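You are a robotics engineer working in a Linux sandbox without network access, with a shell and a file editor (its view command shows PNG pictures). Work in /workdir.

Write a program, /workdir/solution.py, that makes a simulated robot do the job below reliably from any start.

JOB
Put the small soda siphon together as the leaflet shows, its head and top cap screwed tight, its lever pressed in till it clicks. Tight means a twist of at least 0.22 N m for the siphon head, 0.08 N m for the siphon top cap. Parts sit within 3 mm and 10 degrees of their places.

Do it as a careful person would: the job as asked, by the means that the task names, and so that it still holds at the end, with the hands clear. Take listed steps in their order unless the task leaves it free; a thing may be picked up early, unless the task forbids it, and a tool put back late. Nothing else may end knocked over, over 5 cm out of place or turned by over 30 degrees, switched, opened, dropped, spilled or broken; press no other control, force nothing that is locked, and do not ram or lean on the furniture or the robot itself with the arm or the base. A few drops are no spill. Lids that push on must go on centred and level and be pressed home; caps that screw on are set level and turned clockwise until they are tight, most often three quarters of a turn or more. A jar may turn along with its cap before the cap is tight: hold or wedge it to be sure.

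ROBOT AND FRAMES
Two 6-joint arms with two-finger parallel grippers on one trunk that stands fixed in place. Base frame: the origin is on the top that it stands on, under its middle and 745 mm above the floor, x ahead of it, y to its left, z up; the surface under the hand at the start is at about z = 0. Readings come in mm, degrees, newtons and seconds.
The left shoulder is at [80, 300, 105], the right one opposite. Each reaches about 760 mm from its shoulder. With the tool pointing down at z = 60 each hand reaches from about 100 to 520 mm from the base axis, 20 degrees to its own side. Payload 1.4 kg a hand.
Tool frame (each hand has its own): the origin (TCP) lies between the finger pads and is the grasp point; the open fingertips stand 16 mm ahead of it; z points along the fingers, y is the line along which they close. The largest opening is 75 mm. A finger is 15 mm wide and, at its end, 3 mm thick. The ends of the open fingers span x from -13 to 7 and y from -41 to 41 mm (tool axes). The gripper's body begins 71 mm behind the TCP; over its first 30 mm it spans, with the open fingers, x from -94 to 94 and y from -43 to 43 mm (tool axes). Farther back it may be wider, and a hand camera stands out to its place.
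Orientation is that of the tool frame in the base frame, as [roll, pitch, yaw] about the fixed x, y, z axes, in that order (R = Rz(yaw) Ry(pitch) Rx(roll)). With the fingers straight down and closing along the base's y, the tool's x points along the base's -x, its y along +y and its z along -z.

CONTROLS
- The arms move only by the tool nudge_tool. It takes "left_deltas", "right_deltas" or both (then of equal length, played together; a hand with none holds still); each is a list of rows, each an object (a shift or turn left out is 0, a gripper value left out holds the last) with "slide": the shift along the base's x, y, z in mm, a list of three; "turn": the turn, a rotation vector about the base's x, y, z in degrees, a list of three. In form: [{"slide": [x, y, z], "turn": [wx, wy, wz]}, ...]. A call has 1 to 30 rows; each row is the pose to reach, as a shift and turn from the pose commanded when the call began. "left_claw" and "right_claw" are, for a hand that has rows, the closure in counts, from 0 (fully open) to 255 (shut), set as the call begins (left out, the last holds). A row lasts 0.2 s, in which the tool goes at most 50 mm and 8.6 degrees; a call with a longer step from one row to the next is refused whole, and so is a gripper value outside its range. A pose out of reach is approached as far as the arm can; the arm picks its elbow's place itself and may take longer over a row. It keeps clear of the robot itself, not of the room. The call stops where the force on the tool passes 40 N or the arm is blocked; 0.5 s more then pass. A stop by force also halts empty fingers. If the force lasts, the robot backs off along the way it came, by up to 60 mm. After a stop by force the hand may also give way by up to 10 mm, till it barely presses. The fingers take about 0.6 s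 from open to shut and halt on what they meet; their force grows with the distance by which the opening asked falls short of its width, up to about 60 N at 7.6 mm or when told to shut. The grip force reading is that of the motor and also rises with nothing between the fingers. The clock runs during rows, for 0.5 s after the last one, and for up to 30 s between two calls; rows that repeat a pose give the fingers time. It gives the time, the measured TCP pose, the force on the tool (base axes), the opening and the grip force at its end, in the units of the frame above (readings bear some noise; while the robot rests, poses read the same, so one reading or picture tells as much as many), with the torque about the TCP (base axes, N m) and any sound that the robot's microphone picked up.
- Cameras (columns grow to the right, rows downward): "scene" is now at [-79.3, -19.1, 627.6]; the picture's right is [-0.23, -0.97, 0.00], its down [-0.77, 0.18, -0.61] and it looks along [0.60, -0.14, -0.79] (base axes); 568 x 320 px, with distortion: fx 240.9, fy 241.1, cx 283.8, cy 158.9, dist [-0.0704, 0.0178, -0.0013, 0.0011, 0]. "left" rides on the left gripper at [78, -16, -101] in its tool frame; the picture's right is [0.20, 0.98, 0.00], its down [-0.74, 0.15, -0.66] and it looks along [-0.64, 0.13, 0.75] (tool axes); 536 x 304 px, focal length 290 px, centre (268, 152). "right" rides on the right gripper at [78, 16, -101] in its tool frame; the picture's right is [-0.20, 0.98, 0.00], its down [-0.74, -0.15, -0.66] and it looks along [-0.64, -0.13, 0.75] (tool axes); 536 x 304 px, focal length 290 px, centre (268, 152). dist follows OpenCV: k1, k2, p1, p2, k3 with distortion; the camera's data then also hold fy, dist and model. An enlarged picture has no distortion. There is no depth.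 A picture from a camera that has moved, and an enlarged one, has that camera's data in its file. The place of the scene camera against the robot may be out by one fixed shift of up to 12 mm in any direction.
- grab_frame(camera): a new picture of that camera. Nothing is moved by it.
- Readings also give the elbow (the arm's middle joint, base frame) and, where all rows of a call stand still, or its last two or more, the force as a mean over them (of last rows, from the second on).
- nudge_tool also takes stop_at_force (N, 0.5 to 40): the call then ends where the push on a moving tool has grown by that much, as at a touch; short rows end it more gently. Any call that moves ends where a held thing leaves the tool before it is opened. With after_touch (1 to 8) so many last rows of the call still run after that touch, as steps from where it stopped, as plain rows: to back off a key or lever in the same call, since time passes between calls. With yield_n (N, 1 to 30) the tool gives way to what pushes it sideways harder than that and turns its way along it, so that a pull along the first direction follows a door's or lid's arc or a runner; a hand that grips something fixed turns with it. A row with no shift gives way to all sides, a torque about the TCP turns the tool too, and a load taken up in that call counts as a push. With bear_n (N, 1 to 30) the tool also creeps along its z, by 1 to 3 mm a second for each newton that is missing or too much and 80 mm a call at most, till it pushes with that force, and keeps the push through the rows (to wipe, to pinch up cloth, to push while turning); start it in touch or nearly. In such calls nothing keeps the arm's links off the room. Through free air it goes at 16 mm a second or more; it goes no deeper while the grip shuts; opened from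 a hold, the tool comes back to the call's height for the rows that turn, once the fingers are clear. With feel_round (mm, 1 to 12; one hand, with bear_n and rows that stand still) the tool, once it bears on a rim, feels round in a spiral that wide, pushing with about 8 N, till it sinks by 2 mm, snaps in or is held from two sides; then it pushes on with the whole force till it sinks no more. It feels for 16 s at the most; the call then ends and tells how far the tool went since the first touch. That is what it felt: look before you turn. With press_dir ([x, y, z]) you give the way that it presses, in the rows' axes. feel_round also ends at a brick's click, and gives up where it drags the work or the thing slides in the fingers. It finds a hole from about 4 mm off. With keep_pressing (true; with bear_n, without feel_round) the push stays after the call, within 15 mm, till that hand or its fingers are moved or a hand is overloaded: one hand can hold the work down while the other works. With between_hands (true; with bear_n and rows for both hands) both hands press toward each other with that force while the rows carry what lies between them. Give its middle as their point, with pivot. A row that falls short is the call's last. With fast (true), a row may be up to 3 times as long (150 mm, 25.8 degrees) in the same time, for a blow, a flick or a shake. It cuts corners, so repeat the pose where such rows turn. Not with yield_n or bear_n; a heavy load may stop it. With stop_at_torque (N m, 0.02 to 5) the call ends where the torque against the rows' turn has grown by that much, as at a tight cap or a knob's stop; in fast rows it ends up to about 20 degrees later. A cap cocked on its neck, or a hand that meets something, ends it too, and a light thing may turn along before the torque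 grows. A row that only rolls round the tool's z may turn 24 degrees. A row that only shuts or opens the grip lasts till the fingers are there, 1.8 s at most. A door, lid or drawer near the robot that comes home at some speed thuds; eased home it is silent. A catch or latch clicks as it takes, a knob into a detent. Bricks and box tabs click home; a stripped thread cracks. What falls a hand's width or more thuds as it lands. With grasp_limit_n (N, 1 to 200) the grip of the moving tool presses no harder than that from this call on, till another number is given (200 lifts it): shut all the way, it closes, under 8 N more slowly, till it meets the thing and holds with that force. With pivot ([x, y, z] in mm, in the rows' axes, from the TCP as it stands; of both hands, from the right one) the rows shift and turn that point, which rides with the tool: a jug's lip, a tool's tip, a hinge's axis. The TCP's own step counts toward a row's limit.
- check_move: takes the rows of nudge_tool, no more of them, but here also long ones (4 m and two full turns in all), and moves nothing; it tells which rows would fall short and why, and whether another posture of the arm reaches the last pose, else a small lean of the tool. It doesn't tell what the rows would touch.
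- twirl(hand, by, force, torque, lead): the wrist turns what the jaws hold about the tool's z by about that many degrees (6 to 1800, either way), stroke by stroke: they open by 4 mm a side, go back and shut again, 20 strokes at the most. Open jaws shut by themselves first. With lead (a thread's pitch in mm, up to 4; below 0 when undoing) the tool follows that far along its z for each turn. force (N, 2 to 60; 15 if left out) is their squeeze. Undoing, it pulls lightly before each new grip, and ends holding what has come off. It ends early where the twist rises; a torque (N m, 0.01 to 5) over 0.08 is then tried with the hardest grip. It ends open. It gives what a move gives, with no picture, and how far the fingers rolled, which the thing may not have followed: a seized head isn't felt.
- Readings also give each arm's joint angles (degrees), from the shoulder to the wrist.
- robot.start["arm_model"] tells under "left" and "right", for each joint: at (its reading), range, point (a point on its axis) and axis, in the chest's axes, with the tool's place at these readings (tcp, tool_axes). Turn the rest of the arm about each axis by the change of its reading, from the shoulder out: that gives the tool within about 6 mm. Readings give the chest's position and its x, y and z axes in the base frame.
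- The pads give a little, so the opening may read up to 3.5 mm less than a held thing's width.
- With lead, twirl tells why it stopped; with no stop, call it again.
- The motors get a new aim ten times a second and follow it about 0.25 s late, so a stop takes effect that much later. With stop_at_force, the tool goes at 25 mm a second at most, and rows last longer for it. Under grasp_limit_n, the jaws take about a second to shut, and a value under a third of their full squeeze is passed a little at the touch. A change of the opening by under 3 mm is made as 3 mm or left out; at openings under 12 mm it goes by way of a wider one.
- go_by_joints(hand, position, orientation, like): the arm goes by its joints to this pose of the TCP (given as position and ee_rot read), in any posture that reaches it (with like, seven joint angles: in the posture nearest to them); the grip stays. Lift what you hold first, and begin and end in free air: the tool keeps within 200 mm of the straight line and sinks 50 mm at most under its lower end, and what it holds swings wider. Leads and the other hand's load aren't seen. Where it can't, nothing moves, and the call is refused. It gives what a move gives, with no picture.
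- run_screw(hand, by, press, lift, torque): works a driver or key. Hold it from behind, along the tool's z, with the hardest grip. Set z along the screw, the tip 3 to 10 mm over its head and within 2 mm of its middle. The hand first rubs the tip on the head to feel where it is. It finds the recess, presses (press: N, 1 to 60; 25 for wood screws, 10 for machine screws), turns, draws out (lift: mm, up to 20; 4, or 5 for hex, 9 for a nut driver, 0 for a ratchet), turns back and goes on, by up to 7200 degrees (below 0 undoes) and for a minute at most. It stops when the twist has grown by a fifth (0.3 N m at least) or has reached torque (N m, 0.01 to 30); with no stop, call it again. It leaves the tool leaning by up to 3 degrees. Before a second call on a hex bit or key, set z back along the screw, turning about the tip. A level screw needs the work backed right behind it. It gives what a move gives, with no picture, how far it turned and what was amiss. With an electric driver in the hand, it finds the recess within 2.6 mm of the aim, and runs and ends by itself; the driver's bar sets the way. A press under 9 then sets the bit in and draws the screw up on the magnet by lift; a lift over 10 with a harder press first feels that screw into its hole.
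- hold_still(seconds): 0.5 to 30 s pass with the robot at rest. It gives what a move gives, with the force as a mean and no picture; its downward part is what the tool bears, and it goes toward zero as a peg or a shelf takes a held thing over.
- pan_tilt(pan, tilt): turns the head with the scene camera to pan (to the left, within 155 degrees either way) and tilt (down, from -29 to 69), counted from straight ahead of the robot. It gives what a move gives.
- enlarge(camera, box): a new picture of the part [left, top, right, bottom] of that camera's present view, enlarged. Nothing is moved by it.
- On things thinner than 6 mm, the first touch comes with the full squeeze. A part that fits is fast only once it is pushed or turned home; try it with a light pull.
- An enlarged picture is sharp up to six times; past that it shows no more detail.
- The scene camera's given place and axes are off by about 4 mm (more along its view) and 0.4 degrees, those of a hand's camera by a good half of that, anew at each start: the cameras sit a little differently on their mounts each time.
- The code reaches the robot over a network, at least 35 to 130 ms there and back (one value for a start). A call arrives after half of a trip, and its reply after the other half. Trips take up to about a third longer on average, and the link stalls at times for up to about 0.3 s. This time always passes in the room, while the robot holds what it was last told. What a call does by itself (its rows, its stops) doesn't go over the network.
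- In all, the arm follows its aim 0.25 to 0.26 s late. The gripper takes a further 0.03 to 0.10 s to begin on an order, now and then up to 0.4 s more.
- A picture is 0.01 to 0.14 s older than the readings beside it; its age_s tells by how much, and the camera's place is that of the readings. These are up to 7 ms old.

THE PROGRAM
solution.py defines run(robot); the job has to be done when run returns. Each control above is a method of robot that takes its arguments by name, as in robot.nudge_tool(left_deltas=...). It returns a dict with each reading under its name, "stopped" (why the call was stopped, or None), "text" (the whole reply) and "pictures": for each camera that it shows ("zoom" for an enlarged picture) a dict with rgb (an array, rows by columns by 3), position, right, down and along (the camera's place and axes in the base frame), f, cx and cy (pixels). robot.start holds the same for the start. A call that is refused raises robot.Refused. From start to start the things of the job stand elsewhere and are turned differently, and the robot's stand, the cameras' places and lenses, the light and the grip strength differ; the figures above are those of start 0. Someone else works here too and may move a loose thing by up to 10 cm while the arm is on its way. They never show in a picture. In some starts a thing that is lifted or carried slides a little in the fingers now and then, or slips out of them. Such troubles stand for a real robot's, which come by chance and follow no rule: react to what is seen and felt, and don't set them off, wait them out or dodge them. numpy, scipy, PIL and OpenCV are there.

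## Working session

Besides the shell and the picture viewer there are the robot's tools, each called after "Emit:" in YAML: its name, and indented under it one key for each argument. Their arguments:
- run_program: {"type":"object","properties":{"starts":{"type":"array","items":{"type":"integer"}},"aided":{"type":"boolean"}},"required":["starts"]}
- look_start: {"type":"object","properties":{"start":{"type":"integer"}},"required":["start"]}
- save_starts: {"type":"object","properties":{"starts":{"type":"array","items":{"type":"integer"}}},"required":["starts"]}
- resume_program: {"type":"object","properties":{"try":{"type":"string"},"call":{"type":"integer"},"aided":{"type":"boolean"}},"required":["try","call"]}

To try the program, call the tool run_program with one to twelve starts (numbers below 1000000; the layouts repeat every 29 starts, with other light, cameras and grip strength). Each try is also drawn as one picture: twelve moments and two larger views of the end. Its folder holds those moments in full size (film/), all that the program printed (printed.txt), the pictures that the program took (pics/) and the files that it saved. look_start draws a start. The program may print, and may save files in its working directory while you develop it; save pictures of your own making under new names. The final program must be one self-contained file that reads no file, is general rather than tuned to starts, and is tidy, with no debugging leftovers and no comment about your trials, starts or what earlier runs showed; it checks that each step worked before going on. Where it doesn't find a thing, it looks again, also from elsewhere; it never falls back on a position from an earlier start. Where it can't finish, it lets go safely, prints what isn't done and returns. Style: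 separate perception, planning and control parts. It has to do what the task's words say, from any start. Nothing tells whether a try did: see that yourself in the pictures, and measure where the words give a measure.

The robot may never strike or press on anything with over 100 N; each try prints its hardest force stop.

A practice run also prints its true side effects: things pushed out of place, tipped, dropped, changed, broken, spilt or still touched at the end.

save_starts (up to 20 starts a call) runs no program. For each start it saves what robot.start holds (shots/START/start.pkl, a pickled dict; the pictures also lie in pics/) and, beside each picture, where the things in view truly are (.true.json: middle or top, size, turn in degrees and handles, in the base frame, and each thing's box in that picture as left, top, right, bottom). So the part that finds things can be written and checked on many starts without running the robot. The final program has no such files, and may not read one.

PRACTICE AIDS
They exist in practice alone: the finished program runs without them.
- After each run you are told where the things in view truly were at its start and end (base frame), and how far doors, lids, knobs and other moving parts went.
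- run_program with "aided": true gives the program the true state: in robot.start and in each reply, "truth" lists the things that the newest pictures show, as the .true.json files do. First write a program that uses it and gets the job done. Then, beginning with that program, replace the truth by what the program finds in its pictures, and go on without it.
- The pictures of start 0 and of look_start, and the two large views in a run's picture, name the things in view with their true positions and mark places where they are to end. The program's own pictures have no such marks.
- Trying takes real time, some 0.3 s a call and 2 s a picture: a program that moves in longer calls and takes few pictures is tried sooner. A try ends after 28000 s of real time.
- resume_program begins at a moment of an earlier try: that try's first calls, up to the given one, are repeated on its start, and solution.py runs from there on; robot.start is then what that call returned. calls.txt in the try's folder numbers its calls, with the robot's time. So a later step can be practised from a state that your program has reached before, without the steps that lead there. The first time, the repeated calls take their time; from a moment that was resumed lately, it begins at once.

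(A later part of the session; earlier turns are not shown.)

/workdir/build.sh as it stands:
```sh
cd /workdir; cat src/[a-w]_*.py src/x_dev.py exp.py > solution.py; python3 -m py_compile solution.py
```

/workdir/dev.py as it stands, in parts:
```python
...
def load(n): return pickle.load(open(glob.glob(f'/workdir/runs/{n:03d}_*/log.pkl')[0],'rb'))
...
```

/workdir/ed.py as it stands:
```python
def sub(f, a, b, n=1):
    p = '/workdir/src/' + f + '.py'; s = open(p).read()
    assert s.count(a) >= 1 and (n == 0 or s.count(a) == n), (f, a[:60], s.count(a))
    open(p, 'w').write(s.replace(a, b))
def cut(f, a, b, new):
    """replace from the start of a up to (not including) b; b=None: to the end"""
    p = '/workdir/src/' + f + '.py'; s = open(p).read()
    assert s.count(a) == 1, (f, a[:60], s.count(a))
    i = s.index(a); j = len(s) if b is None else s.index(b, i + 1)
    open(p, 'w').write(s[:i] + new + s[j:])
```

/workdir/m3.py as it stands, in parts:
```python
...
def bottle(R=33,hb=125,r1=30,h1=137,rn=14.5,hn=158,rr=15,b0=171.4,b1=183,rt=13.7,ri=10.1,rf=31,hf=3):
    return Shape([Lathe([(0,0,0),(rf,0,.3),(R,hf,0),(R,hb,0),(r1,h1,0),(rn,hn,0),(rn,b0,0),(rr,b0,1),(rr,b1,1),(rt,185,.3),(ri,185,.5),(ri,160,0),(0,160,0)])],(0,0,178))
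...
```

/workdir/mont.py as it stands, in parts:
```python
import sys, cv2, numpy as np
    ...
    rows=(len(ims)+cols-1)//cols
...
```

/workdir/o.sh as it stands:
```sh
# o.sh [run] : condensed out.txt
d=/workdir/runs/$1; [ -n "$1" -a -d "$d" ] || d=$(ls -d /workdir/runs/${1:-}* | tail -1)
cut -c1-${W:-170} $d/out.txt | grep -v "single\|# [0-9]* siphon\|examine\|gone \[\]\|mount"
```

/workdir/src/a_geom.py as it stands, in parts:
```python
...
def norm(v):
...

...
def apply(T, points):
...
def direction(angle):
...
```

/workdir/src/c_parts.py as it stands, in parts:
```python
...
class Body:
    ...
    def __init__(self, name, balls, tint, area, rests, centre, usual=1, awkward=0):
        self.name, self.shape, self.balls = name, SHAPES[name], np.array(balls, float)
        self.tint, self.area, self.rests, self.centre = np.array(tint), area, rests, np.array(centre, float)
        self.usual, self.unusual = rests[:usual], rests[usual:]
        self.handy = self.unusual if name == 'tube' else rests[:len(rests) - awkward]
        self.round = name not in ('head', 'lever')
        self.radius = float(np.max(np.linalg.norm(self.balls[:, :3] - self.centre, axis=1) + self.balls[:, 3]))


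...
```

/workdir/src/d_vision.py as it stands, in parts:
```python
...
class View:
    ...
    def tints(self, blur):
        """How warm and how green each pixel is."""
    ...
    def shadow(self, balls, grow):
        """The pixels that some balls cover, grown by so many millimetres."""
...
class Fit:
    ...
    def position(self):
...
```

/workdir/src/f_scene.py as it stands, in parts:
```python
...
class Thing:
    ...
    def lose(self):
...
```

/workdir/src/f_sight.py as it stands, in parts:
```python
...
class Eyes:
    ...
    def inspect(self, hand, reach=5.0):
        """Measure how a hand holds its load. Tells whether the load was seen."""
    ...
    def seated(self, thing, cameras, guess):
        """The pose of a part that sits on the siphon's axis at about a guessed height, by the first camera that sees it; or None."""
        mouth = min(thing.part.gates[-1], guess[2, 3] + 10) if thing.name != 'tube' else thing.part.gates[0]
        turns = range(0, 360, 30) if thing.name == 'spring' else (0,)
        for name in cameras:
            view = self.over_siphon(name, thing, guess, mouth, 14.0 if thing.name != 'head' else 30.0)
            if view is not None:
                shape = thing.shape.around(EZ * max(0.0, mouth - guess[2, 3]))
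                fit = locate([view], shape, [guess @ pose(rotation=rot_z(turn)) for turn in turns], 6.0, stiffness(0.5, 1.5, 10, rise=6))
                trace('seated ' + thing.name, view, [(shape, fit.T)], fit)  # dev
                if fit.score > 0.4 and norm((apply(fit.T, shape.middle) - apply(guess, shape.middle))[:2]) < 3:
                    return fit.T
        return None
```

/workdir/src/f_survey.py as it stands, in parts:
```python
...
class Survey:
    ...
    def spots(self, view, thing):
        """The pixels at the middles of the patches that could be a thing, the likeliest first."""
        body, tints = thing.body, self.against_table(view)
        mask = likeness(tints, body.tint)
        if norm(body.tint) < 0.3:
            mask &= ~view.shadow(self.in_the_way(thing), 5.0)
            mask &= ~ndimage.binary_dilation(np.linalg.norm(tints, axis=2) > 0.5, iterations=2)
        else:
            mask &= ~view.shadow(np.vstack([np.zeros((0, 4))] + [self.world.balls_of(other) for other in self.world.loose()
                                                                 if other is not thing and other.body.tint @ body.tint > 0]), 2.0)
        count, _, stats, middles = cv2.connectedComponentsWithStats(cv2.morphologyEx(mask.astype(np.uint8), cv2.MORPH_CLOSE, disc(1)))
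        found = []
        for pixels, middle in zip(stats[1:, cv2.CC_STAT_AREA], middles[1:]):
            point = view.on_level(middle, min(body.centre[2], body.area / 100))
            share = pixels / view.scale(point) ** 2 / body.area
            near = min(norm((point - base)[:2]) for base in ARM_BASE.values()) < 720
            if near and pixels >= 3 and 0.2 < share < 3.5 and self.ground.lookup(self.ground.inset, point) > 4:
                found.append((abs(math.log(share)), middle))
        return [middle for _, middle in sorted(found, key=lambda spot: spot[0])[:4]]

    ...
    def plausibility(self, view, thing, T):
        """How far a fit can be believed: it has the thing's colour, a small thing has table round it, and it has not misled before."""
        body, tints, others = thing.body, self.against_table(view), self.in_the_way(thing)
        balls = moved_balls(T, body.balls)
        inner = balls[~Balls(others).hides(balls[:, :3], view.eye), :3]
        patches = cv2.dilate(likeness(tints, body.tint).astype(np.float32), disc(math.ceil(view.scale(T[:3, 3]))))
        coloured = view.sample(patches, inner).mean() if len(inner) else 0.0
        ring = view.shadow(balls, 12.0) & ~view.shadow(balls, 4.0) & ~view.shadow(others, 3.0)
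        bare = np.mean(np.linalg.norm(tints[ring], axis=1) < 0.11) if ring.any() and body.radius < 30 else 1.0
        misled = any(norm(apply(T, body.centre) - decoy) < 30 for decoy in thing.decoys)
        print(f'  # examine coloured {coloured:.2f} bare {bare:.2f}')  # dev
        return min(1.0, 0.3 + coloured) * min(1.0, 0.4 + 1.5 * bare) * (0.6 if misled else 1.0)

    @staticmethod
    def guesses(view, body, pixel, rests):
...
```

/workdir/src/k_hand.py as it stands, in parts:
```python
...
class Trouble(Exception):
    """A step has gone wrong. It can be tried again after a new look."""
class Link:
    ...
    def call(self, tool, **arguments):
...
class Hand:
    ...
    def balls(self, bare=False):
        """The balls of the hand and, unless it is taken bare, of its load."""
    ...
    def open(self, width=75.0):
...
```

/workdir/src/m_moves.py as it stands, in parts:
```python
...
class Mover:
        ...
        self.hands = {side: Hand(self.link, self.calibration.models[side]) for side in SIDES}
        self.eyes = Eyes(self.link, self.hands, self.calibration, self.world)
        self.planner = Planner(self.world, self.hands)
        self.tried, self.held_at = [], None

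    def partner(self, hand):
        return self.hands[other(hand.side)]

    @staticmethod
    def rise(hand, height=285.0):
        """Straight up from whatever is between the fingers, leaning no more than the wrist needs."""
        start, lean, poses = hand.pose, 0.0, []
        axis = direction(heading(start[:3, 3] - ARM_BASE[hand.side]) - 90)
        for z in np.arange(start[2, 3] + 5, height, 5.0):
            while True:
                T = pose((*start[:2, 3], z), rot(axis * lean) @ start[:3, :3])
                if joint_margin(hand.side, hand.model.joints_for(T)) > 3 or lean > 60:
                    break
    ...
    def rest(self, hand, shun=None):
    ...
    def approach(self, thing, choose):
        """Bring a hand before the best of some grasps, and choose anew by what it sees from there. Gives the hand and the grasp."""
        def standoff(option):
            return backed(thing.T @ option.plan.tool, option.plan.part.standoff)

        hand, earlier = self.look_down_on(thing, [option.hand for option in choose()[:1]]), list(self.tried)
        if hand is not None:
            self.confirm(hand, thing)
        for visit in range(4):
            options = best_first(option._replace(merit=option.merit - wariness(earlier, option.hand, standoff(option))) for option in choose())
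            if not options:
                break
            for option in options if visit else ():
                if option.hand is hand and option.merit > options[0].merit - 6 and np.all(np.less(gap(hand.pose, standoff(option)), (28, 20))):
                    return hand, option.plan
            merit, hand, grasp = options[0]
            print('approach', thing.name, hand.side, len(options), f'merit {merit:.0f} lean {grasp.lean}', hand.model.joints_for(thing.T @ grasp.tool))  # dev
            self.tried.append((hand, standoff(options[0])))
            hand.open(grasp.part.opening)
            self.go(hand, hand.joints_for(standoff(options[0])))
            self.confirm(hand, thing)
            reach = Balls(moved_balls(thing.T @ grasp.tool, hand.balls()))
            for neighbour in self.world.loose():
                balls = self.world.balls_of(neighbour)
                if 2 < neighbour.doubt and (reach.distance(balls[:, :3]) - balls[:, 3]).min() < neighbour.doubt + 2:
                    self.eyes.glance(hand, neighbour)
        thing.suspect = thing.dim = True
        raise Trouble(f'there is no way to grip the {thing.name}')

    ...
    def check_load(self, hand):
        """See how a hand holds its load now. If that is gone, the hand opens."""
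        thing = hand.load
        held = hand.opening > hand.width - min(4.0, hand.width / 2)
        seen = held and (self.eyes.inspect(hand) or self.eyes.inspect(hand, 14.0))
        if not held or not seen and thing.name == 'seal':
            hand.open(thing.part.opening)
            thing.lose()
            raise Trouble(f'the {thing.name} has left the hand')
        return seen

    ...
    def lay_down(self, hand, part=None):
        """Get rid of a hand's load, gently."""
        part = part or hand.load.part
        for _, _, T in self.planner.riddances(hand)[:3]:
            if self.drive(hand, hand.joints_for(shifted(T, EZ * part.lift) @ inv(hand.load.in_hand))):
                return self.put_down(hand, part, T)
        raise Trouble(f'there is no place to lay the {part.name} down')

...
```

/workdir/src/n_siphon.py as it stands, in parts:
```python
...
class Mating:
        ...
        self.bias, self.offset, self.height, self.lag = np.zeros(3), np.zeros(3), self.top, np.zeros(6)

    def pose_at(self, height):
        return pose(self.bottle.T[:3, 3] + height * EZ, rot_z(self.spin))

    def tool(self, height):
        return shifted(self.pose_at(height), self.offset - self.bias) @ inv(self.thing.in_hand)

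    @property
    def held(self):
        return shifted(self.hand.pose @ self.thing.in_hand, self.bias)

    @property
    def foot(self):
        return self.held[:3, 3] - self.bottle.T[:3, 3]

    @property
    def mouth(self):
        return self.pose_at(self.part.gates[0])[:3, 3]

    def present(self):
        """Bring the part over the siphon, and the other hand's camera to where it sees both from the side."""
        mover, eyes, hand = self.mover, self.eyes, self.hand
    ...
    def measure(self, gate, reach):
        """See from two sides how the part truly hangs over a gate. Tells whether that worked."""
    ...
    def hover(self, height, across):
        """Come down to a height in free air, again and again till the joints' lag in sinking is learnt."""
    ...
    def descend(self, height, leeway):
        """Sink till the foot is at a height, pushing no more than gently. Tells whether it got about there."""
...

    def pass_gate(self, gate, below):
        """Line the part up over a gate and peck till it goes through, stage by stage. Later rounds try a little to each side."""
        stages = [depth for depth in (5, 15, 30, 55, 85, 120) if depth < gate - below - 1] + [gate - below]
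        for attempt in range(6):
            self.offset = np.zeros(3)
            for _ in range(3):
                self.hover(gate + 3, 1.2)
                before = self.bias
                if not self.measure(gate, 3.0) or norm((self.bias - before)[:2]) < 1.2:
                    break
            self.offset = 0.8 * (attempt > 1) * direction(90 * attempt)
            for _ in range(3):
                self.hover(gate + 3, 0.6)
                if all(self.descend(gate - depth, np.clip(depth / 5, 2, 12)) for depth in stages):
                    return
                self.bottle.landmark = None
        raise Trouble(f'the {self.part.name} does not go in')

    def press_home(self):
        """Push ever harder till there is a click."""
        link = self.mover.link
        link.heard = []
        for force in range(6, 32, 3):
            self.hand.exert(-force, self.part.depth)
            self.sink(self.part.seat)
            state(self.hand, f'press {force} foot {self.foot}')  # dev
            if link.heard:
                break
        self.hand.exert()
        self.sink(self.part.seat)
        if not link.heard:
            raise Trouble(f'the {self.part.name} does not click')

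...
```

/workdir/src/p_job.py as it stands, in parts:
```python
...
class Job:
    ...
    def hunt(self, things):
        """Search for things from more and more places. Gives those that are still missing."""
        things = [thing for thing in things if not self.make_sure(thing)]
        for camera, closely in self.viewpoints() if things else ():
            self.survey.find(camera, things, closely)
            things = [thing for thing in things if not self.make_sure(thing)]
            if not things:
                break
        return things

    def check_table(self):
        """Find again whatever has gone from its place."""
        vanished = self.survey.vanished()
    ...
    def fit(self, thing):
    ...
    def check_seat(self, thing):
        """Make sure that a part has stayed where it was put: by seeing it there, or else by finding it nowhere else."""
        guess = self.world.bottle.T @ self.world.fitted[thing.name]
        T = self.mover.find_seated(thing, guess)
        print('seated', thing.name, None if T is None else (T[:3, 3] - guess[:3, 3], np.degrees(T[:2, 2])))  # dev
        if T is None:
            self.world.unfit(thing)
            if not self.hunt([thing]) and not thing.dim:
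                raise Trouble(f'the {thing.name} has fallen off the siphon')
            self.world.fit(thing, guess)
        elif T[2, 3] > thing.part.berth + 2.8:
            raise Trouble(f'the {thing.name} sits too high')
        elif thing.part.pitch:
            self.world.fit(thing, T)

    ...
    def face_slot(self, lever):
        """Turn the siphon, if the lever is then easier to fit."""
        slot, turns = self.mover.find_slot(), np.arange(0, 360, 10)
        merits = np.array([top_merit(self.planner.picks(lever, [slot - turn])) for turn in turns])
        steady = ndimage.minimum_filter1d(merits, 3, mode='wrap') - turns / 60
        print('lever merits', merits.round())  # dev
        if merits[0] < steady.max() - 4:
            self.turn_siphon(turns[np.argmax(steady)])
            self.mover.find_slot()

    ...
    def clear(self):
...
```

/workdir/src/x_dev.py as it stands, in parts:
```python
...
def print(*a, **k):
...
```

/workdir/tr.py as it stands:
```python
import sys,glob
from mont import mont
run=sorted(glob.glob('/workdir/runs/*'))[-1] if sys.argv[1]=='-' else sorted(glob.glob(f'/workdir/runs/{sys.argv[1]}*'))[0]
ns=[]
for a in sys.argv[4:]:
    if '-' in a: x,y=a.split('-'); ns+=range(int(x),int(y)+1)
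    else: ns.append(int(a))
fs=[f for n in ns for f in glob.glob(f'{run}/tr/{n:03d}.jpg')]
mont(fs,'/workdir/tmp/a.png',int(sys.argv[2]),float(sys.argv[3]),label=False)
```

```bash
cd /workdir; W=190 sh o.sh 073_start38 | awk '/STEP 4/{f=1} f' | head -90; grep "FAR" runs/073*/out.txt | wc -l
```

```text
===== STEP 4 put the head in place: call 178 clock 224.5 real 136 cpu 38
  # 78 sight head 0.81 n294 [390.33 450.56  23.66] axis [-37.9  -40.67]
approach head left 6 merit 88 lean 48 [  8.54  -4.88 145.32   2.46 -28.34 -24.85]
  # 79 sight head 0.74 n401 [390.1  450.16  24.  ] axis [-37.78 -40.78]
  # 80 sight head 0.75 n552 [389.71 449.97  23.98] axis [-37.84 -40.75]
at grasp t243.9 left p [352.6  410.13  16.57] lag [ 0.17 -0.4   0.64] E [ 0.41  0.56 -0.77 -0.03] F [ 1.8 -1.  -0.3] M [ 0.01 -0.03  0.02] w 44.6 0.1 None {}
lifted t247.4 left p [351.6  410.22  38.87] lag [-0.84 -0.37 -2.43] E [-0.71 -0.55  2.19 -0.02] F [ 0.1 -0.2 -0.6] M [-0.03 -0.01 -0.01] w 26.2 0.0 None {}
  # 81 inspect head 0.17 n418 [387.99 450.72  44.29] axis [-36.74 -41.12]
  # 82 inspect head 0.23 n303 [385.55 447.81   8.9 ] axis [-38.3  -41.22]
  STOPPED 195 stopped in row 1 (left hand): the held thing left the tool; the commanded pose is now the measured one
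Trouble: the right hand was stopped: stopped in row 1 (left hand): the held thing left the tool; the commanded pose is now the measured one
  # 86 sight head 0.19 n264 [ 625.56 -480.47   27.54] axis [18.55 52.26]
  # 90 sight head 0.78 n247 [382.7  453.79  23.55] axis [-27.82 -48.16]
  # 91 sight head 0.76 n351 [383.23 453.6   23.78] axis [-27.86 -48.11]
approach head left 4 merit 87 lean 24 [ 14.81   8.38 120.15  37.99 -17.58 -39.59]
  # 92 sight head 0.77 n368 [383.18 453.81  23.67] axis [-27.83 -48.14]
  # 93 sight head 0.74 n457 [382.43 454.61  23.36] axis [-27.74 -48.21]
at grasp t296.9 left p [357.01 409.34  18.54] lag [-3.48 -0.78 -4.92] E [-0.45 -0.37  3.16  0.1 ] F [ 0.4  0.1 -1. ] M [ 0.02 -0.04 -0.01] w 44.0 0.0 None {}
lifted t300.3 left p [352.77 408.69  37.81] lag [-3.77 -0.97 -5.57] E [-0.56 -0.59  4.16  0.02] F [-4.5 -0.3 -3.3] M [-0.07 -0.11 -0.06] w 24.8 54.2 None {}
  # 94 inspect head 0.71 n300 [379.09 453.03  42.15] axis [-28.54 -47.97]
   in hand change [-0.24  0.4   1.08] [ 0.31 -0.05 -0.44]
  # 95 inspect head 0.74 n300 [ 308.32 -218.88   49.4 ] axis [-27.52  48.4 ]
   in hand change [ 0.    0.05 -0.01] [-0.03  0.01  0.04]
put down t311.6 left p [ 283.82 -179.8    22.65] lag [-3.2  -1.29  5.96] E [ 0.09 -0.31 -0.84 -0.07] F [ 1.7 -4.5  4. ] M [ 0.05  0.03 -0.01] w 24.8 54.2 None {}
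  # 96 sight head 0.77 n331 [ 308.42 -225.01   29.06] axis [-28.   47.8]
  # 97 sight head 0.71 n288 [ 310.9  -224.1    26.22] axis [-28.52  47.49]
approach head right 23 merit 41 lean 96 [ 39.76   4.36 125.91  52.38   5.75 -78.96]
  # 98 sight head 0.70 n234 [ 310.38 -226.07   27.57] axis [-28.4  47.3]
  # 99 sight head 0.67 n345 [ 310.11 -225.18   27.01] axis [-28.19  47.42]
at grasp t336.3 right p [ 285.57 -184.1    21.77] lag [-0.97 -1.04 -1.42] E [-0.45  0.32  0.83  0.07] F [-1.6 -0.7 -0.8] M [-0.02 -0.07 -0.01] w 44.0 0.0 None {}
lifted t339.6 right p [ 285.47 -184.48   44.79] lag [-0.87 -0.72 -2.56] E [-0.53  0.39  2.3   0.04] F [ 0.3 -1.1 -3. ] M [ 0.05 -0.01  0.05] w 25.1 53.8 None {}
  # 100 inspect head 0.61 n377 [ 308.48 -225.11   48.78] axis [-27.31  48.09]
   in hand change [ 0.36 -0.69  0.96] [-1.42  0.04  0.61]
  # 101 inspect head 0.79 n391 [299.82   6.18 216.35] axis [0.05 0.11]
   in hand change [ 0.49 -0.03  0.01] [-0.13 -0.06  0.29]
  # 102 sight bottle 0.40 n189 [311.08  16.89  -7.86] axis [-1.04 -3.18]
Trouble: the bottle is not where it was
  # 103 inspect head 0.76 n391 [299.12   6.56 215.84] axis [0.02 0.32]
   in hand change [-0.03  0.04 -0.1 ] [ 0.08  0.12 -0.15]
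  gone ['bottle']
  # 107 sight bottle 0.49 n271 [302.9   21.75  -3.16] axis [ 0.53 -0.46]
  # 108 inspect head 0.79 n388 [300.24  23.68 216.46] axis [-0.04 -0.05]
   in hand change [-0.11  0.   -0.03] [-0.02 -0.01  0.  ]
  # 109 sight bottle 0.41 n202 [307.62  17.92  -0.64] axis [-0.84  0.86]
Trouble: the bottle is not where it was
  # 110 inspect head 0.78 n388 [300.94  23.13 216.27] axis [ 0.02 -0.03]
   in hand change [ 0.02  0.01 -0.  ] [-0.   -0.05  0.07]
  gone ['bottle']
  # 114 sight bottle 0.48 n282 [304.05  20.66  -2.87] axis [ 0.16 -0.35]
  # 115 inspect head 0.77 n391 [302.63  20.39 213.74] axis [ 0.1 -0.2]
   in hand change [ 0.04 -0.01 -0.04] [-0.05 -0.07  0.11]
  # 116 sight bottle 0.38 n211 [307.6   21.48  -1.63] axis [-1.21  0.07]
Trouble: the bottle is not where it was
  # 117 inspect head 0.78 n393 [301.92  20.98 213.92] axis [ 0.08 -0.12]
   in hand change [-0.02  0.02 -0.05] [ 0.01  0.02 -0.02]
  gone ['bottle']
  # 119 inspect head 0.80 n394 [305.06  18.81 217.92] axis [ 0.07 -0.62]
   in hand change [-0.02 -0.02  0.01] [-0.01 -0.02  0.06]
  # 120 sight bottle 0.43 n193 [304.36  20.01   0.6 ] axis [0.03 1.13]
  hover 0 [  0.46  -0.93 209.43]
   compare [2.18 4.89 5.33] [-0.82 -0.94 -1.05] [0.29 0.7 ]
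Trouble: the head cannot be seen over the siphon
  # 130 inspect head 0.76 n393 [305.19  21.83 209.49] axis [0.49 0.5 ]
   in hand change [-0.08  0.06 -0.08] [ 0.06  0.05 -0.13]
  # 132 seated tube 0.20 n37 [303.99  22.75  19.9 ] axis [0.2  0.14]
  # 134 seated tube 0.16 n38 [304.07  22.97  20.1 ] axis [0.18 0.07]
  # 136 seated tube 0.24 n36 [304.82  23.11  18.25] axis [-0.13  0.01]
seated tube None
  # 143 sight tube 0.60 n281 [540.57 329.66  -3.34] axis [ -2.96 -57.03]
Trouble: the tube has fallen off the siphon
  # 144 inspect head 0.79 n391 [305.08  21.73 209.01] axis [0.44 0.59]
   in hand change [-0.04  0.01 -0.14] [ 0.08  0.11 -0.11]
  # 145 inspect head 0.56 n383 [ 428.37 -182.78   51.57] axis [-27.83  48.22]
   in hand change [-0.1   0.04  0.06] [ 0.07 -0.14 -0.07]
put down t423.6 right p [ 406.17 -141.27   24.4 ] lag [-0.26 -0.27  5.49] E [ 0.57 -0.49 -1.41  0.03] F [-1.3 -1.3  1.6] M [-0.04  0.01 -0.02] w 25.1 54.0 None {}
  # 146 sight head 0.70 n252 [ 428.43 -180.38   27.76] axis [-27.57  47.88]
Trouble: there is no way to grip the tube
  gone ['tube']
Trouble: there is no way to grip the tube
  gone ['tube']
Trouble: there is no way to grip the tube
  gone ['tube']
  # 164 sight tube 0.18 n70 [102.97 407.27   3.75] axis [14.64 55.34]
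Trouble: there is no way to grip the tube
Not done: put the tube in place; put the head in place; screw the head tight; put the plunger in place; put the lever in place; put the spring in place; put the cap in place; screw the cap t
18
```

```bash
cd /workdir; cat > e1.py <<'EOF'
from ed import *
sub('f_sight', "if fit.score > 0.4 and norm((apply(fit.T, shape.middle) - apply(guess, shape.middle))[:2]) < 3:",
 "aside = norm((apply(fit.T, shape.middle) - apply(guess, shape.middle))[:2])\n                if fit.score > 0.4 and aside < 3 and fit.position[2] > thing.part.seat - 3.5:")
cut('n_siphon', "    def pass_gate(self, gate, below):", "    def press_home", '''    def pass_gate(self, gate, below):
        """Line the part up over a gate and peck till it is through. Later rounds try a little to each side."""
        for attempt in range(6):
            self.offset = np.zeros(3)
            for _ in range(3):
                self.hover(gate + 3, 1.2)
                before = self.bias
                if not self.measure(gate, 3.0) or norm((self.bias - before)[:2]) < 1.2:
                    break
            self.offset = 0.8 * (attempt > 1) * direction(90 * attempt)
            for _ in range(3):
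                self.hover(gate + 3, 0.6)
                if self.peck(gate, below):
                    return
                self.bottle.landmark = None
        raise Trouble(f'the {self.part.name} does not go in')

    def peck(self, gate, below):
        """Sink through a gate to a height below it, stage by stage. Tells whether the part got in."""
        for depth in [depth for depth in (5, 15, 30, 55, 85, 120) if depth < gate - below - 2] + [gate - below]:
            if not self.descend(gate - depth, np.clip(depth / 5, 2, 12)):
                if depth > 10:
                    raise Trouble(f'the {self.part.name} sticks on its way down')
                return False
        return True

''')
cut('m_moves', "        held = hand.opening > hand.width", "            hand.open(thing.part.opening)\n            thing.lose()", '''        seen = hand.holds and (self.eyes.inspect(hand) or self.eyes.inspect(hand, 14.0))
        if not seen:
            self.link.call('hold_still', seconds=1.0)
        if not hand.holds or not seen and thing.name == 'seal':
''')
sub('k_hand', '''    @property
    def force(self):''', '''    @property
    def holds(self):
        """Whether the fingers are still as far apart as their load kept them."""
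        return self.opening > self.width - min(4.0, self.width / 2)

    @property
    def force(self):''')
EOF
python3 e1.py; sh build.sh; python3 tr.py 073_start38 3 0.6 142 143 164
```

```text
(no output)
```

Emit:
run_program:
  starts: [38,5]
  aided: true

```text
start 38: the program ran to its end; ended at 1040 s after 811 calls; force stops 0; side effects: ss cap is still touched; picture: runs/074_start38/film.png
truly, at the start (base frame, mm): small siphon bottle middle [394.0, -171.0, 93.0], turned 25.0 degrees; neck seal middle [308.0, 256.0, 6.0], turned -13.0 degrees; dip tube middle [400.0, 276.0, 100.0], turned -121.0 degrees; valve plunger middle [209.0, 181.0, 19.0], turned 4.0 degrees; siphon head middle [357.0, 441.0, 13.0], turned -47.0 degrees; siphon lever middle [299.0, -68.0, 7.0], turned 11.0 degrees; siphon top cap middle [402.0, 71.0, 14.0], turned 75.0 degrees; tube stand middle [400.0, 276.0, 25.0], turned -121.0 degrees; siphon leaflet middle [611.0, 387.0, 133.0], turned -85.0 degrees; bicarbonate box middle [655.0, -470.0, 85.0], turned -100.0 degrees
truly, at the end (base frame, mm): small siphon bottle middle [288.0, 26.0, 93.0], turned -39.0 degrees; neck seal middle [308.0, 256.0, 6.0], turned -13.0 degrees; valve plunger middle [288.0, 26.0, 224.0], turned -15.0 degrees; valve spring middle [379.0, -24.0, 8.0], turned -121.0 degrees; siphon head middle [281.0, 8.0, 202.0], turned 69.0 degrees; siphon lever middle [297.0, 51.0, 225.0], turned 69.0 degrees; siphon top cap middle [286.0, 25.0, 265.0], turned 83.0 degrees; tube stand middle [400.0, 277.0, 25.0], turned -121.0 degrees
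Trouble: test tube
  STOPPED 182 stopped in row 6 (left hand): the held thing left the tool; the commanded pose is now the measur
Trouble: the left hand was stopped: stopped in row 6 (left hand): the held thing left the tool; the commanded 
Trouble: the head cannot be seen over the siphon
Trouble: the bottle is not where it was
Trouble: test head
Trouble: test turning
Trouble: test lever
Trouble: the plunger has fallen off the siphon
Trouble: test cap
Trouble: the spring has fallen off the siphon
Trouble: there is no place to lay the cap down
Trouble: there is no place to lay the cap down
Trouble: there is no place to lay the cap down
Trouble: there is no place to lay the cap down
Trouble: there is no place to lay the cap down
Trouble: there is no place to lay the cap down
Trouble: there is no place to lay the cap down
Not done: put the spring in place; put the cap in place; screw the cap tight; take the hands clear

start 5: the program ran to its end; ended at 149 s after 146 calls; force stops 0; side effects: ss tube is still touched; picture: runs/074_start5/film.png
truly, at the start (base frame, mm): small siphon bottle middle [169.0, 5.0, 93.0], turned -61.0 degrees; neck seal middle [322.0, 168.0, 6.0], turned 125.0 degrees; dip tube middle [414.0, 214.0, 100.0], turned -134.0 degrees; siphon head middle [530.0, 236.0, 13.0], turned 139.0 degrees; siphon lever middle [258.0, 31.0, 7.0], turned 170.0 degrees; siphon top cap middle [156.0, -136.0, 14.0], turned -74.0 degrees; tube stand middle [414.0, 214.0, 25.0], turned -134.0 degrees; bicarbonate box middle [166.0, -477.0, 85.0], turned -145.0 degrees; siphon leaflet middle [740.0, 160.0, 133.0], turned -130.0 degrees
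truly, at the end (base frame, mm): small siphon bottle middle [379.0, -60.0, 93.0], turned -39.0 degrees; neck seal middle [322.0, 168.0, 6.0], turned 125.0 degrees; dip tube middle [378.0, -60.0, 292.0], turned -172.0 degrees; valve plunger middle [486.0, 60.0, 19.0], turned 80.0 degrees; valve spring middle [336.0, 62.0, 8.0], turned -166.0 degrees; siphon head middle [530.0, 236.0, 13.0], turned 139.0 degrees; siphon lever middle [258.0, 31.0, 7.0], turned 170.0 degrees; siphon top cap middle [156.0, -136.0, 14.0], turned -74.0 degrees; tube stand middle [414.0, 215.0, 25.0], turned -134.0 degrees
Trouble: test tube
Trouble: the seal has fallen off the siphon
Trouble: there is no place to lay the tube down
Trouble: there is no place to lay the tube down
Trouble: there is no place to lay the tube down
Trouble: there is no place to lay the tube down
Trouble: there is no place to lay the tube down
Trouble: there is no place to lay the tube down
Trouble: there is no place to lay the tube down
Not done: put the seal in place; put the tube in place; put the head in place; screw the head tight; put the p
```

View /workdir/tmp/a.png

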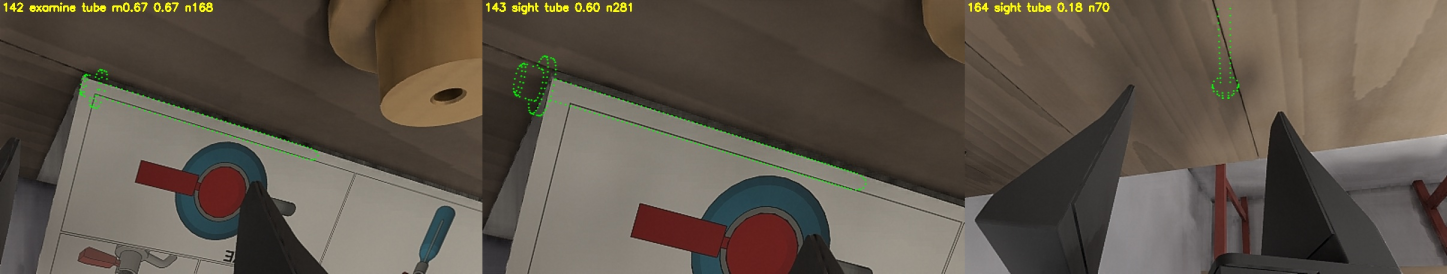

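```bash
cd /workdir; W=170 sh o.sh 074_start38 | awk '/test tube/{f=1} f' | head -40; echo; W=170 sh o.sh 074_start5 | awk '/test tube/{f=1} f' | head -24; cat runs/07[34]*/out.txt | grep -A1 "examine coloured" | grep -v "^--" | paste - - | awk '{print $10, $11, $12, "col", $4, "bare", $6}' | sort | awk '$3>0.3' | grep -v "bottle\|stand\|head\|lever" | awk '{print $1, $3, $5, $7}' | tr '\n' ';'
```

```text
Trouble: test tube
  # 32 inspect tube 0.77 n109 [281.51  40.16 200.56] axis [ 0.84 -0.12]
   in hand change [ 0.09  0.51 -0.26] [-0.01  0.01 -0.01]
  # 34 seated seal 0.52 n113 [283.11  38.45 174.05] axis [-0.07  0.62]
  # 36 seated seal 0.47 n122 [283.2   38.44 174.21] axis [0.18 0.6 ]
  # 38 seated seal 0.41 n122 [283.44  38.42 174.15] axis [-0.51  1.03]
seated seal None
===== STEP 3 put the tube in place: call 93 clock 120.6 real 73 cpu 27
  # 40 inspect tube 0.84 n110 [282.92  36.57 203.42] axis [0.15 0.18]
   in hand change [ 0.03 -0.15 -0.09] [-0.22  0.05  0.35]
  # 41 sight bottle 0.47 n130 [279.59  31.31  -4.43] axis [0.31 1.66]
  hover 0 [  0.01  -0.25 195.35]
   FAR tube 0.08 0.49 [ 0.1  -9.6  -0.66]
   compare [-2.39 -8.63  0.27] [ 0.14  0.39 -0.  ] [0.71 0.49]
  foot [ -2.38  -8.88 195.62] bias [-1.25 -9.05  0.26]
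  hover 2 [ -0.     0.14 192.72]
   FAR tube 0.49 0.97 [-3.16 -8.32 -2.96]
   compare [-0.95 -8.59  0.68] [ 0.04 -0.44  0.  ] [0.82 0.9 ]
  foot [ -0.95  -8.46 193.4 ] bias [ -3.47 -17.75   0.93]
  hover 0 [ -0.55   0.72 192.3 ]
   compare [-0.2  -0.3  -1.68] [-0.06  0.04  0.  ] [0.83 0.97]
  foot [ -0.75   0.43 190.61] bias [ -3.57 -17.88  -0.75]
  hover 1 [  0.46   0.33 192.03]
descend 185 foot [ -0.79  -1.06 184.24] t152.5 left p [280.02  54.98 353.47] lag [-0.   -0.31 -1.49] E [ 0.22  0.59  0.26 -0.07] F [ 0.  -0.3  2. ] M [0.   0.06 0.02] w 2
descend 175 foot [ -1.1   -0.42 175.16] t153.9 left p [279.7   55.6  344.39] lag [-0.32  0.29 -0.54] E [ 0.46 -0.23  0.04 -0.04] F [ 0.8 -0.5  0.6] M [0.07 0.04 0.01] w 2
descend 160 foot [ -1.69  -0.25 160.19] t155.4 left p [279.32  55.83 329.42] lag [-0.7   0.5  -0.46] E [ 0.61 -0.37 -0.07 -0.05] F [ 0.8 -1.1  1.6] M [0.05 0.05 0.06] w 2
descend 135 foot [ -1.27  -0.14 134.65] t157.2 left p [279.33  55.85 303.88] lag [-1.6  -0.39 -0.96] E [ 0.3   0.31  0.29 -0.04] F [2.5 0.1 4. ] M [-0.03  0.11 -0.02] w 2
descend 105 foot [ -0.3   -0.07 104.58] t159.2 left p [280.35  55.65 273.84] lag [-0.25 -0.28 -0.97] E [ 0.19  0.29  0.38 -0.05] F [ 1.1 -0.5  1.2] M [0.01 0.06 0.01] w 2
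descend 70 foot [-0.12  0.17 68.72] t161.4 left p [280.42  55.87 237.98] lag [-0.44 -0.38 -1.8 ] E [-0.04  0.87  0.6  -0.06] F [ 1.  -1.   1.8] M [-0.01  0.06 -0.01] w 20
descend 35 foot [-0.6  -0.2  35.13] t163.5 left p [279.86  55.48 204.38] lag [-0.91 -0.79 -0.39] E [ 0.11  0.61  0.64 -0.06] F [0.8 0.1 2.6] M [ 0.07  0.07 -0.07] w 20.2 
  # 55 seated tube 0.37 n49 [281.81  25.45  22.45] axis [-0.43 -0.36]
  # 57 seated tube 0.78 n36 [280.4   24.95  19.86] axis [-0.06 -0.19]
  # 60 seated tube 0.28 n38 [282.57  22.79  19.84] axis [-0.8   0.63]
  # 63 seated tube 0.53 n38 [281.1   23.02  19.91] axis [-0.38  0.61]
seated tube None
  # 70 sight tube 0.05 n274 [ 342.16 -569.85    2.97] axis [38.88 42.  ]
===== STEP 4 put the head in place: call 165 clock 208.7 real 121 cpu 35
  # 77 sight head 0.80 n295 [390.16 451.37  23.89] axis [-37.73 -41.04]
approach head left 7 merit 89 lean 48 [  7.99  -4.83 145.35   2.5  -29.68 -25.44]
  # 78 sight head 0.69 n401 [391.12 449.76  23.46] axis [-37.93 -40.77]

Trouble: test tube
  # 35 inspect tube 0.72 n110 [378.79 -60.44 205.06] axis [-0.53  0.35]
   in hand change [-0.05 -0.21  0.16] [-0.09 -0.03  0.12]
  # 37 seated seal 0.60 n113 [378.27 -61.88 174.41] axis [-0.33 -0.48]
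  # 39 seated seal 0.52 n121 [377.74 -61.54 174.06] axis [0.83 0.38]
  # 41 seated seal 0.49 n121 [377.87 -61.78 174.37] axis [-0.17 -0.34]
seated seal None
  # 44 sight seal 0.89 n174 [320.05 166.08   0.19] axis [ 0.78 -0.01]
Trouble: the seal has fallen off the siphon
  # 45 inspect tube 0.72 n110 [378.26 -59.67 204.77] axis [-0.29  0.05]
   in hand change [-0.01  0.29  0.03] [-0.17  0.05  0.19]
Trouble: there is no place to lay the tube down
  # 46 inspect tube 0.71 n110 [377.92 -59.78 204.73] axis [-0.13  0.05]
   in hand change [ 0.04  0.11 -0.1 ] [-0.12  0.01  0.14]
Trouble: there is no place to lay the tube down
  # 47 inspect tube 0.72 n110 [378.68 -60.21 204.69] axis [-0.43  0.23]
   in hand change [-0.02 -0.35  0.08] [ 0.09  0.   -0.13]
Trouble: there is no place to lay the tube down
  # 48 inspect tube 0.72 n110 [378.62 -59.78 204.68] axis [-0.41  0.09]
   in hand change [-0.03  0.11  0.08] [ 0.01  0.01 -0.01]
Trouble: there is no place to lay the tube down
  # 49 inspect tube 0.71 n110 [377.85 -59.78 204.73] axis [-0.1   0.05]
   in hand change [ 0.07  0.25 -0.18] [-0.1   0.01  0.14]
Trouble: there is no place to lay the tube down
cap 0.69 1.00 1.00;cap 0.71 1.00 1.00;cap 0.80 1.00 1.00;cap 0.81 1.00 1.00;cap 0.87 1.00 1.00;plunger 0.71 1.00 1.00;plunger 0.72 1.00 1.00;plunger 0.74 1.00 0.87;plunger 0.80 1.00 0.95;plunger 0.80 1.00 0.95;plunger 0.83 1.00 1.00;plunger 0.83 1.00 1.00;plunger 0.84 1.00 1.00;plunger 0.85 1.00 1.00;plunger 0.86 1.00 0.95;plunger 0.86 1.00 1.00;seal 0.75 1.00 1.00;seal 0.76 1.00 1.00;seal 0.78 1.00 1.00;seal 0.80 1.00 1.00;seal 0.81 1.00 1.00;seal 0.81 1.00 1.00;seal 0.82 1.00 1.00;seal 0.84 1.00 1.00;seal 0.87 1.00 1.00;spring 0.49 1.00 1.00;spring 0.49 1.00 1.00;spring 0.53 1.00 1.00;spring 0.54 1.00 1.00;spring 0.55 1.00 1.00;spring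 0.55 1.00 1.00;spring 0.58 1.00 1.00;spring 0.58 1.00 1.00;spring 0.59 1.00 1.00;spring 0.63 1.00 1.00;tube 0.41 0.00 1.00;tube 0.46 0.00 1.00;tube 0.46 0.07 1.00;tube 0.38 0.51 1.00;tube 0.45 0.40 1.00;tube 0.35 0.59 1.00;tube 0.32 1.00 1.00;tube 0.45 0.40 1.00;tube 0.40 0.56 1.00;tube 0.39 0.59 1.00;tube 0.40 0.59 1.00;tube 0.47 1.00 1.00;tube 0.54 0.85 1.00;tube 0.54 0.85 1.00;tube 0.67 1.00 1.00;tube 0.70 0.85 1.00;tube 0.70 0.85 1.00;tube 0.75 0.85 1.00;tube 0.87 1.00 1.00;
```

```bash
cd /workdir; W=150 sh o.sh 074_start38 | head -36; sed -n 50,120p src/e_calib.py; cat runs/07[01]*/out.txt | grep "  foot" | sed 's/.*bias \[//;s/\]//' | awk '{d=sqrt($1*$1+$2*$2); print int(d)}' | sort -n | uniq -c | tr '\n' ';'
```

```text
===== STEP 0 look at the table: call 0 clock 0.0 real 0 cpu 0
  # 12 sight bottle 0.77 n76 [ 395.42 -142.55  -20.27] axis [ 0.73 -4.7 ]
  # 13 sight stand 0.47 n269 [395.55 273.19  -3.55] axis [ 0.86 -1.28]
  # 14 sight bottle 0.67 n109 [ 382.09 -164.36  -12.51] axis [ 2.82 -1.52]
  # 15 sight stand 0.43 n282 [404.11 278.33  -4.78] axis [ 0.44 -1.16]
===== STEP 1 stand the bottle between the arms: call 29 clock 37.6 real 20 cpu 5
site [280.  40.   0.] [ 392.14 -172.86    0.  ]
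  # 16 sight bottle 0.72 n131 [ 390.92 -172.77   -1.62] axis [0.38 0.2 ]
approach bottle right 6 merit 42 lean 60 [ 14.64 -17.96 142.51  -2.44 -15.01  -5.36]
  # 17 sight bottle 0.72 n133 [ 392.88 -171.99    0.62] axis [-0.09  0.34]
  # 18 sight bottle 0.69 n161 [ 392.37 -171.54    0.96] axis [-0.23  0.07]
at grasp t64.3 right p [ 385.88 -175.02  107.19] lag [ 0.38 -1.    0.33] E [ 0.23  0.29 -0.6  -0.06] F [-0.7 -1.   0.7] M [0.05 0.04 0.03] w 75.1 0.0 
lifted t68.7 right p [ 383.89 -174.77  121.13] lag [-2.32  0.46 -5.87] E [-1.8  -1.25  5.88  0.  ] F [ 0.8 -0.1 -5.5] M [0.   0.02 0.02] w 65.3 53.8 N
  # 19 inspect bottle 0.65 n136 [ 391.9  -170.3    14.57] axis [-1.   -0.82]
   in hand change [ 0.07 -2.26 -0.11] [-1.53 -0.51  1.21]
  # 20 inspect bottle 0.66 n136 [276.33  34.89  17.09] axis [0.95 0.38]
   in hand change [-0.16  0.36  0.29] [ 1.4   0.44 -0.87]
put down t76.7 right p [278.37  35.89 107.71] lag [0.54 0.38 3.35] E [1.32 1.78 2.35 0.11] F [ 0.6  0.7 -1.9] M [-0.02  0.04  0.02] w 65.3 54.2 None {
  # 21 sight bottle 0.68 n134 [283.15  39.8   -0.23] axis [-0.02 -0.25]
===== STEP 2 put the seal in place: call 52 clock 82.9 real 52 cpu 22
===== STEP 3 put the tube in place: call 53 clock 84.0 real 53 cpu 22
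  # 22 sight tube 0.58 n136 [397.43 275.39  11.62] axis [-0.    0.03]
approach tube left 31 merit 46 lean 70 [ -8.83 -30.03 140.33   3.58  -9.59  -0.01]
  # 23 sight tube 0.60 n99 [397.45 276.35  10.67] axis [-0.    0.03]
  # 24 sight tube 0.66 n120 [397.49 276.58  10.46] axis [-0.01  0.03]
at grasp t99.4 left p [388.63 274.97 179.99] lag [-0.2  -0.16  0.55] E [ 0.95  0.51 -0.1  -0.05] F [ 0.8 -1.3 -0.5] M [ 0.02 -0.03  0.05] w 44.0 0.0 N
lifted t104.5 left p [388.71 274.92 237.48] lag [ 0.15  0.54 -2.4 ] E [-0.91 -0.23  0.67 -0.01] F [ 0.9  0.5 -1.5] M [-0.03 -0.08  0.03] w 20.5 26.8 N
  # 25 inspect tube 0.73 n106 [398.67 276.59  68.55] axis [0.95 0.25]
   in hand change [ 0.02  0.89 -0.07] [-1.93  0.21  3.51]
  # 26 inspect tube 0.74 n109 [282.53  39.06 203.12] axis [ 0.32 -0.04]
   in hand change [-0.01 -0.03  0.05] [-0.14 -0.    0.26]
  # 27 sight bottle 0.51 n121 [282.9   27.77  -6.45] axis [0.22 7.68]
  hover 0 [ -0.95   0.65 195.29]
   compare [-0.22 -2.5   2.27] [ 0.04 -0.36 -0.03] [0.85 0.88]
  foot [ -1.16  -1.85 197.57] bias [-1.27 -2.63  2.28]
Trouble: test tube
    COLUMNS = {'left': slice(0, 18), 'right': slice(18, 36)}

    def __init__(self):
        self.models = {side: ArmModel(side) for side in SIDES}
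        self.landmarks, self.sightings = [], []
        self.covariance = None
        for side in SIDES:
            usual = pose((400, ARM_BASE[side][1], 110), hand_rotation(0, 0))
            mark = self.new_landmark(usual[:2, 3] + (-1.2, 0), 2.0)
            self.sightings.append((side, inverse(side, usual), np.zeros(3), -EZ, usual[2, 3] - 4, mark, np.diag([0.3, 0.3, 0.3, 0, 0])))
        self.solve(3)

    def new_landmark(self, place, spread=25.0):
        self.landmarks.append({'place': np.array(place[:2], float), 'first': np.array(place[:2], float), 'spread': spread})
        return len(self.landmarks) - 1

    def _linearise(self, side, joints, point, axis, height, mark):
        seen, slopes = self.models[side].predict(joints, point, axis)
        J = np.zeros((5, 36 + 2 * len(self.landmarks)))
        J[:, self.COLUMNS[side]] = slopes
        J[:2, 36 + 2 * mark:38 + 2 * mark] = -np.eye(2)
        return seen - np.r_[self.landmarks[mark]['place'], height, 0, 0], J

    def solve(self, rounds=2):
        spread = np.r_[ArmModel.SPREAD, ArmModel.SPREAD, np.repeat([m['spread'] for m in self.landmarks], 2)]
        for _ in range(rounds):
            away = [self.models[side].values - ArmModel.MEAN for side in SIDES] + [m['place'] - m['first'] for m in self.landmarks]
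            H, g = np.diag(spread ** -2), -np.concatenate(away) / spread ** 2
            for n, (*sighting, weight) in enumerate(self.sightings):
                miss, J = self._linearise(*sighting)
                if n < len(self.sightings) - 1 or _ > 0:
                    weight = weight / (1 + miss @ weight @ miss / 16)
                H += J.T @ weight @ J
                g -= J.T @ weight @ miss
            self.covariance = np.linalg.inv(H)
            step = self.covariance @ g
            for side in SIDES:
                self.models[side].set(self.models[side].values + step[self.COLUMNS[side]])
            for mark, move in zip(self.landmarks, step[36:].reshape(-1, 2)):
                mark['place'] += move

    def add(self, side, joints, fit, middle, mark):
        """Learn from a fit of a standing thing. Gives its landmark: the old one, a new one if it moved, None if it is not standing."""
        back = inv(self.models[side].true_pose(joints))
        place = apply(fit.T, middle)
        sighting = side, joints, apply(back, place), back[:3, :3] @ fit.axis, middle[2]
        noise = self.TILT @ fit.covariance @ self.TILT.T * 4 + self.FLOOR
        for fresh in ([] if mark is None else [False]) + [True]:
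            if fresh:
                mark = self.new_landmark(place)
                self.solve(1)
            miss, J = self._linearise(*sighting, mark)
            if miss @ np.linalg.solve(J @ self.covariance @ J.T + noise, miss) < 45:
                self.sightings.append((*sighting, mark, np.linalg.inv(noise)))
                self.solve()
                return mark
        return None

    def doubt(self, side, joints):
        """The standard errors of the TCP's place (mm) and of its lean (degrees)."""
        slopes = self.models[side].predict(joints, np.zeros(3), self.models[side].true_pose(joints)[2, :3])[1]
        columns = self.COLUMNS[side]
        variance = np.diag(slopes @ self.covariance[columns, columns] @ slopes.T)
        return math.sqrt(variance[:3].sum()), math.sqrt(variance[3:].sum())
    101 0;    111 1;     46 2;     39 3;     30 4;     31 5;     22 6;      5 7;      5 8;      4 9;
```

```bash
cd /workdir; cat > e1.py <<'EOF'
from ed import *
sub('m_moves', """        part = part or hand.load.part
""", """        part = part or hand.load.part
        if self.partner(hand).idle:
            self.rest(self.partner(hand))
""")
sub('p_job', "if not self.hunt([thing]) and not thing.dim:", "if not self.hunt([thing]) and (thing.body.vivid or not thing.dim):")
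sub('c_parts', "        self.round = name not in ('head', 'lever')\n", "        self.round, self.vivid = name not in ('head', 'lever'), norm(tint) > 0.3\n")
sub('f_survey', "        if norm(body.tint) < 0.3:", "        if not body.vivid:")
cut('f_survey', "        ring = view.shadow(balls, 12.0)", "    @staticmethod\n    def guesses", '''        ring = view.shadow(balls, 12.0) & ~view.shadow(balls, 4.0) & ~view.shadow(others, 3.0)
        bare = np.mean(np.linalg.norm(tints[ring], axis=1) < 0.11) if ring.any() and balls[:, 2].max() < 30 else 1.0
        misled = sum(norm(apply(T, body.centre) - decoy) < 30 + body.radius / 2 for decoy in thing.decoys)
        print(f'  # examine coloured {coloured:.2f} bare {bare:.2f}')  # dev
        return min(1.0, 0.3 + coloured) * min(1.0, 0.3 + bare ** 2) * 0.6 ** misled

''')
sub('f_survey', "it has the thing's colour, a small thing has table round it,", "it has the thing's colour, a low thing has table round it,")
EOF
python3 e1.py; sh build.sh; grep -n "decoy" src/*.py
```

```text
src/f_scene.py:77:        self.doubt, self.decoys = 0.0, []
src/f_scene.py:93:            self.decoys.append(self.centre)
src/f_survey.py:83:        misled = sum(norm(apply(T, body.centre) - decoy) < 30 + body.radius / 2 for decoy in thing.decoys)
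```

```bash
cd /workdir; cat > e1.py <<'EOF'
from ed import *
sub('p_job', """            if not things:
                break
        return things
""", """            if not things:
                break
        for thing in things:
            thing.decoys.clear()
        return things
""")
sub('m_moves', "        thing.suspect = thing.dim = True\n", "        thing.suspect = thing.dim = thing.dim or not thing.body.vivid\n")
EOF
python3 e1.py; sh build.sh
```

```text
(no output)
```

Emit:
run_program:
  starts: [38,5]
  aided: true

```text
start 38: the program ran to its end; ended at 1390 s after 995 calls; force stops 0; side effects: none; picture: runs/075_start38/film.png
truly, at the start (base frame, mm): small siphon bottle middle [394.0, -171.0, 93.0], turned 25.0 degrees; neck seal middle [308.0, 256.0, 6.0], turned -13.0 degrees; dip tube middle [400.0, 276.0, 100.0], turned -121.0 degrees; valve plunger middle [209.0, 181.0, 19.0], turned 4.0 degrees; siphon head middle [357.0, 441.0, 13.0], turned -47.0 degrees; siphon lever middle [299.0, -68.0, 7.0], turned 11.0 degrees; siphon top cap middle [402.0, 71.0, 14.0], turned 75.0 degrees; tube stand middle [400.0, 276.0, 25.0], turned -121.0 degrees; siphon leaflet middle [611.0, 387.0, 133.0], turned -85.0 degrees; bicarbonate box middle [655.0, -470.0, 85.0], turned -100.0 degrees
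truly, at the end (base frame, mm): small siphon bottle middle [292.0, 29.0, 93.0], turned -49.0 degrees; valve plunger middle [291.0, 29.0, 224.0], turned -17.0 degrees; siphon head middle [287.0, 10.0, 202.0], turned 74.0 degrees; siphon lever middle [299.0, 55.0, 225.0], turned 74.0 degrees; siphon top cap middle [292.0, 29.0, 238.0], turned 79.0 degrees
Trouble: test tube
Trouble: the seal has fallen off the siphon
Trouble: test head
Trouble: test turning
Trouble: test lever
Trouble: the plunger has fallen off the siphon
Trouble: test cap
Trouble: the spring has fallen off the siphon
Trouble: test turning
The siphon is put together.

start 5: the program ran to its end; ended at 1349 s after 1002 calls; force stops 0; side effects: none; picture: runs/075_start5/film.png
truly, at the start (base frame, mm): small siphon bottle middle [169.0, 5.0, 93.0], turned -61.0 degrees; neck seal middle [322.0, 168.0, 6.0], turned 125.0 degrees; dip tube middle [414.0, 214.0, 100.0], turned -134.0 degrees; siphon head middle [530.0, 236.0, 13.0], turned 139.0 degrees; siphon lever middle [258.0, 31.0, 7.0], turned 170.0 degrees; siphon top cap middle [156.0, -136.0, 14.0], turned -74.0 degrees; tube stand middle [414.0, 214.0, 25.0], turned -134.0 degrees; bicarbonate box middle [166.0, -477.0, 85.0], turned -145.0 degrees; siphon leaflet middle [740.0, 160.0, 133.0], turned -130.0 degrees
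truly, at the end (base frame, mm): small siphon bottle middle [370.0, -65.0, 93.0], turned 159.0 degrees; valve plunger middle [370.0, -65.0, 224.0], turned 119.0 degrees; siphon head middle [384.0, -51.0, 202.0], turned -135.0 degrees; siphon lever middle [351.0, -83.0, 225.0], turned -136.0 degrees; siphon top cap middle [370.0, -65.0, 238.0], turned -38.0 degrees
Trouble: test tube
Trouble: the seal has fallen off the siphon
Trouble: the tube cannot be seen over the siphon
Trouble: test head
Trouble: the head cannot be seen over the siphon
Trouble: test turning
Trouble: test lever
Trouble: the plunger has fallen off the siphon
Trouble: test cap
Trouble: test turning
The siphon is put together.
```

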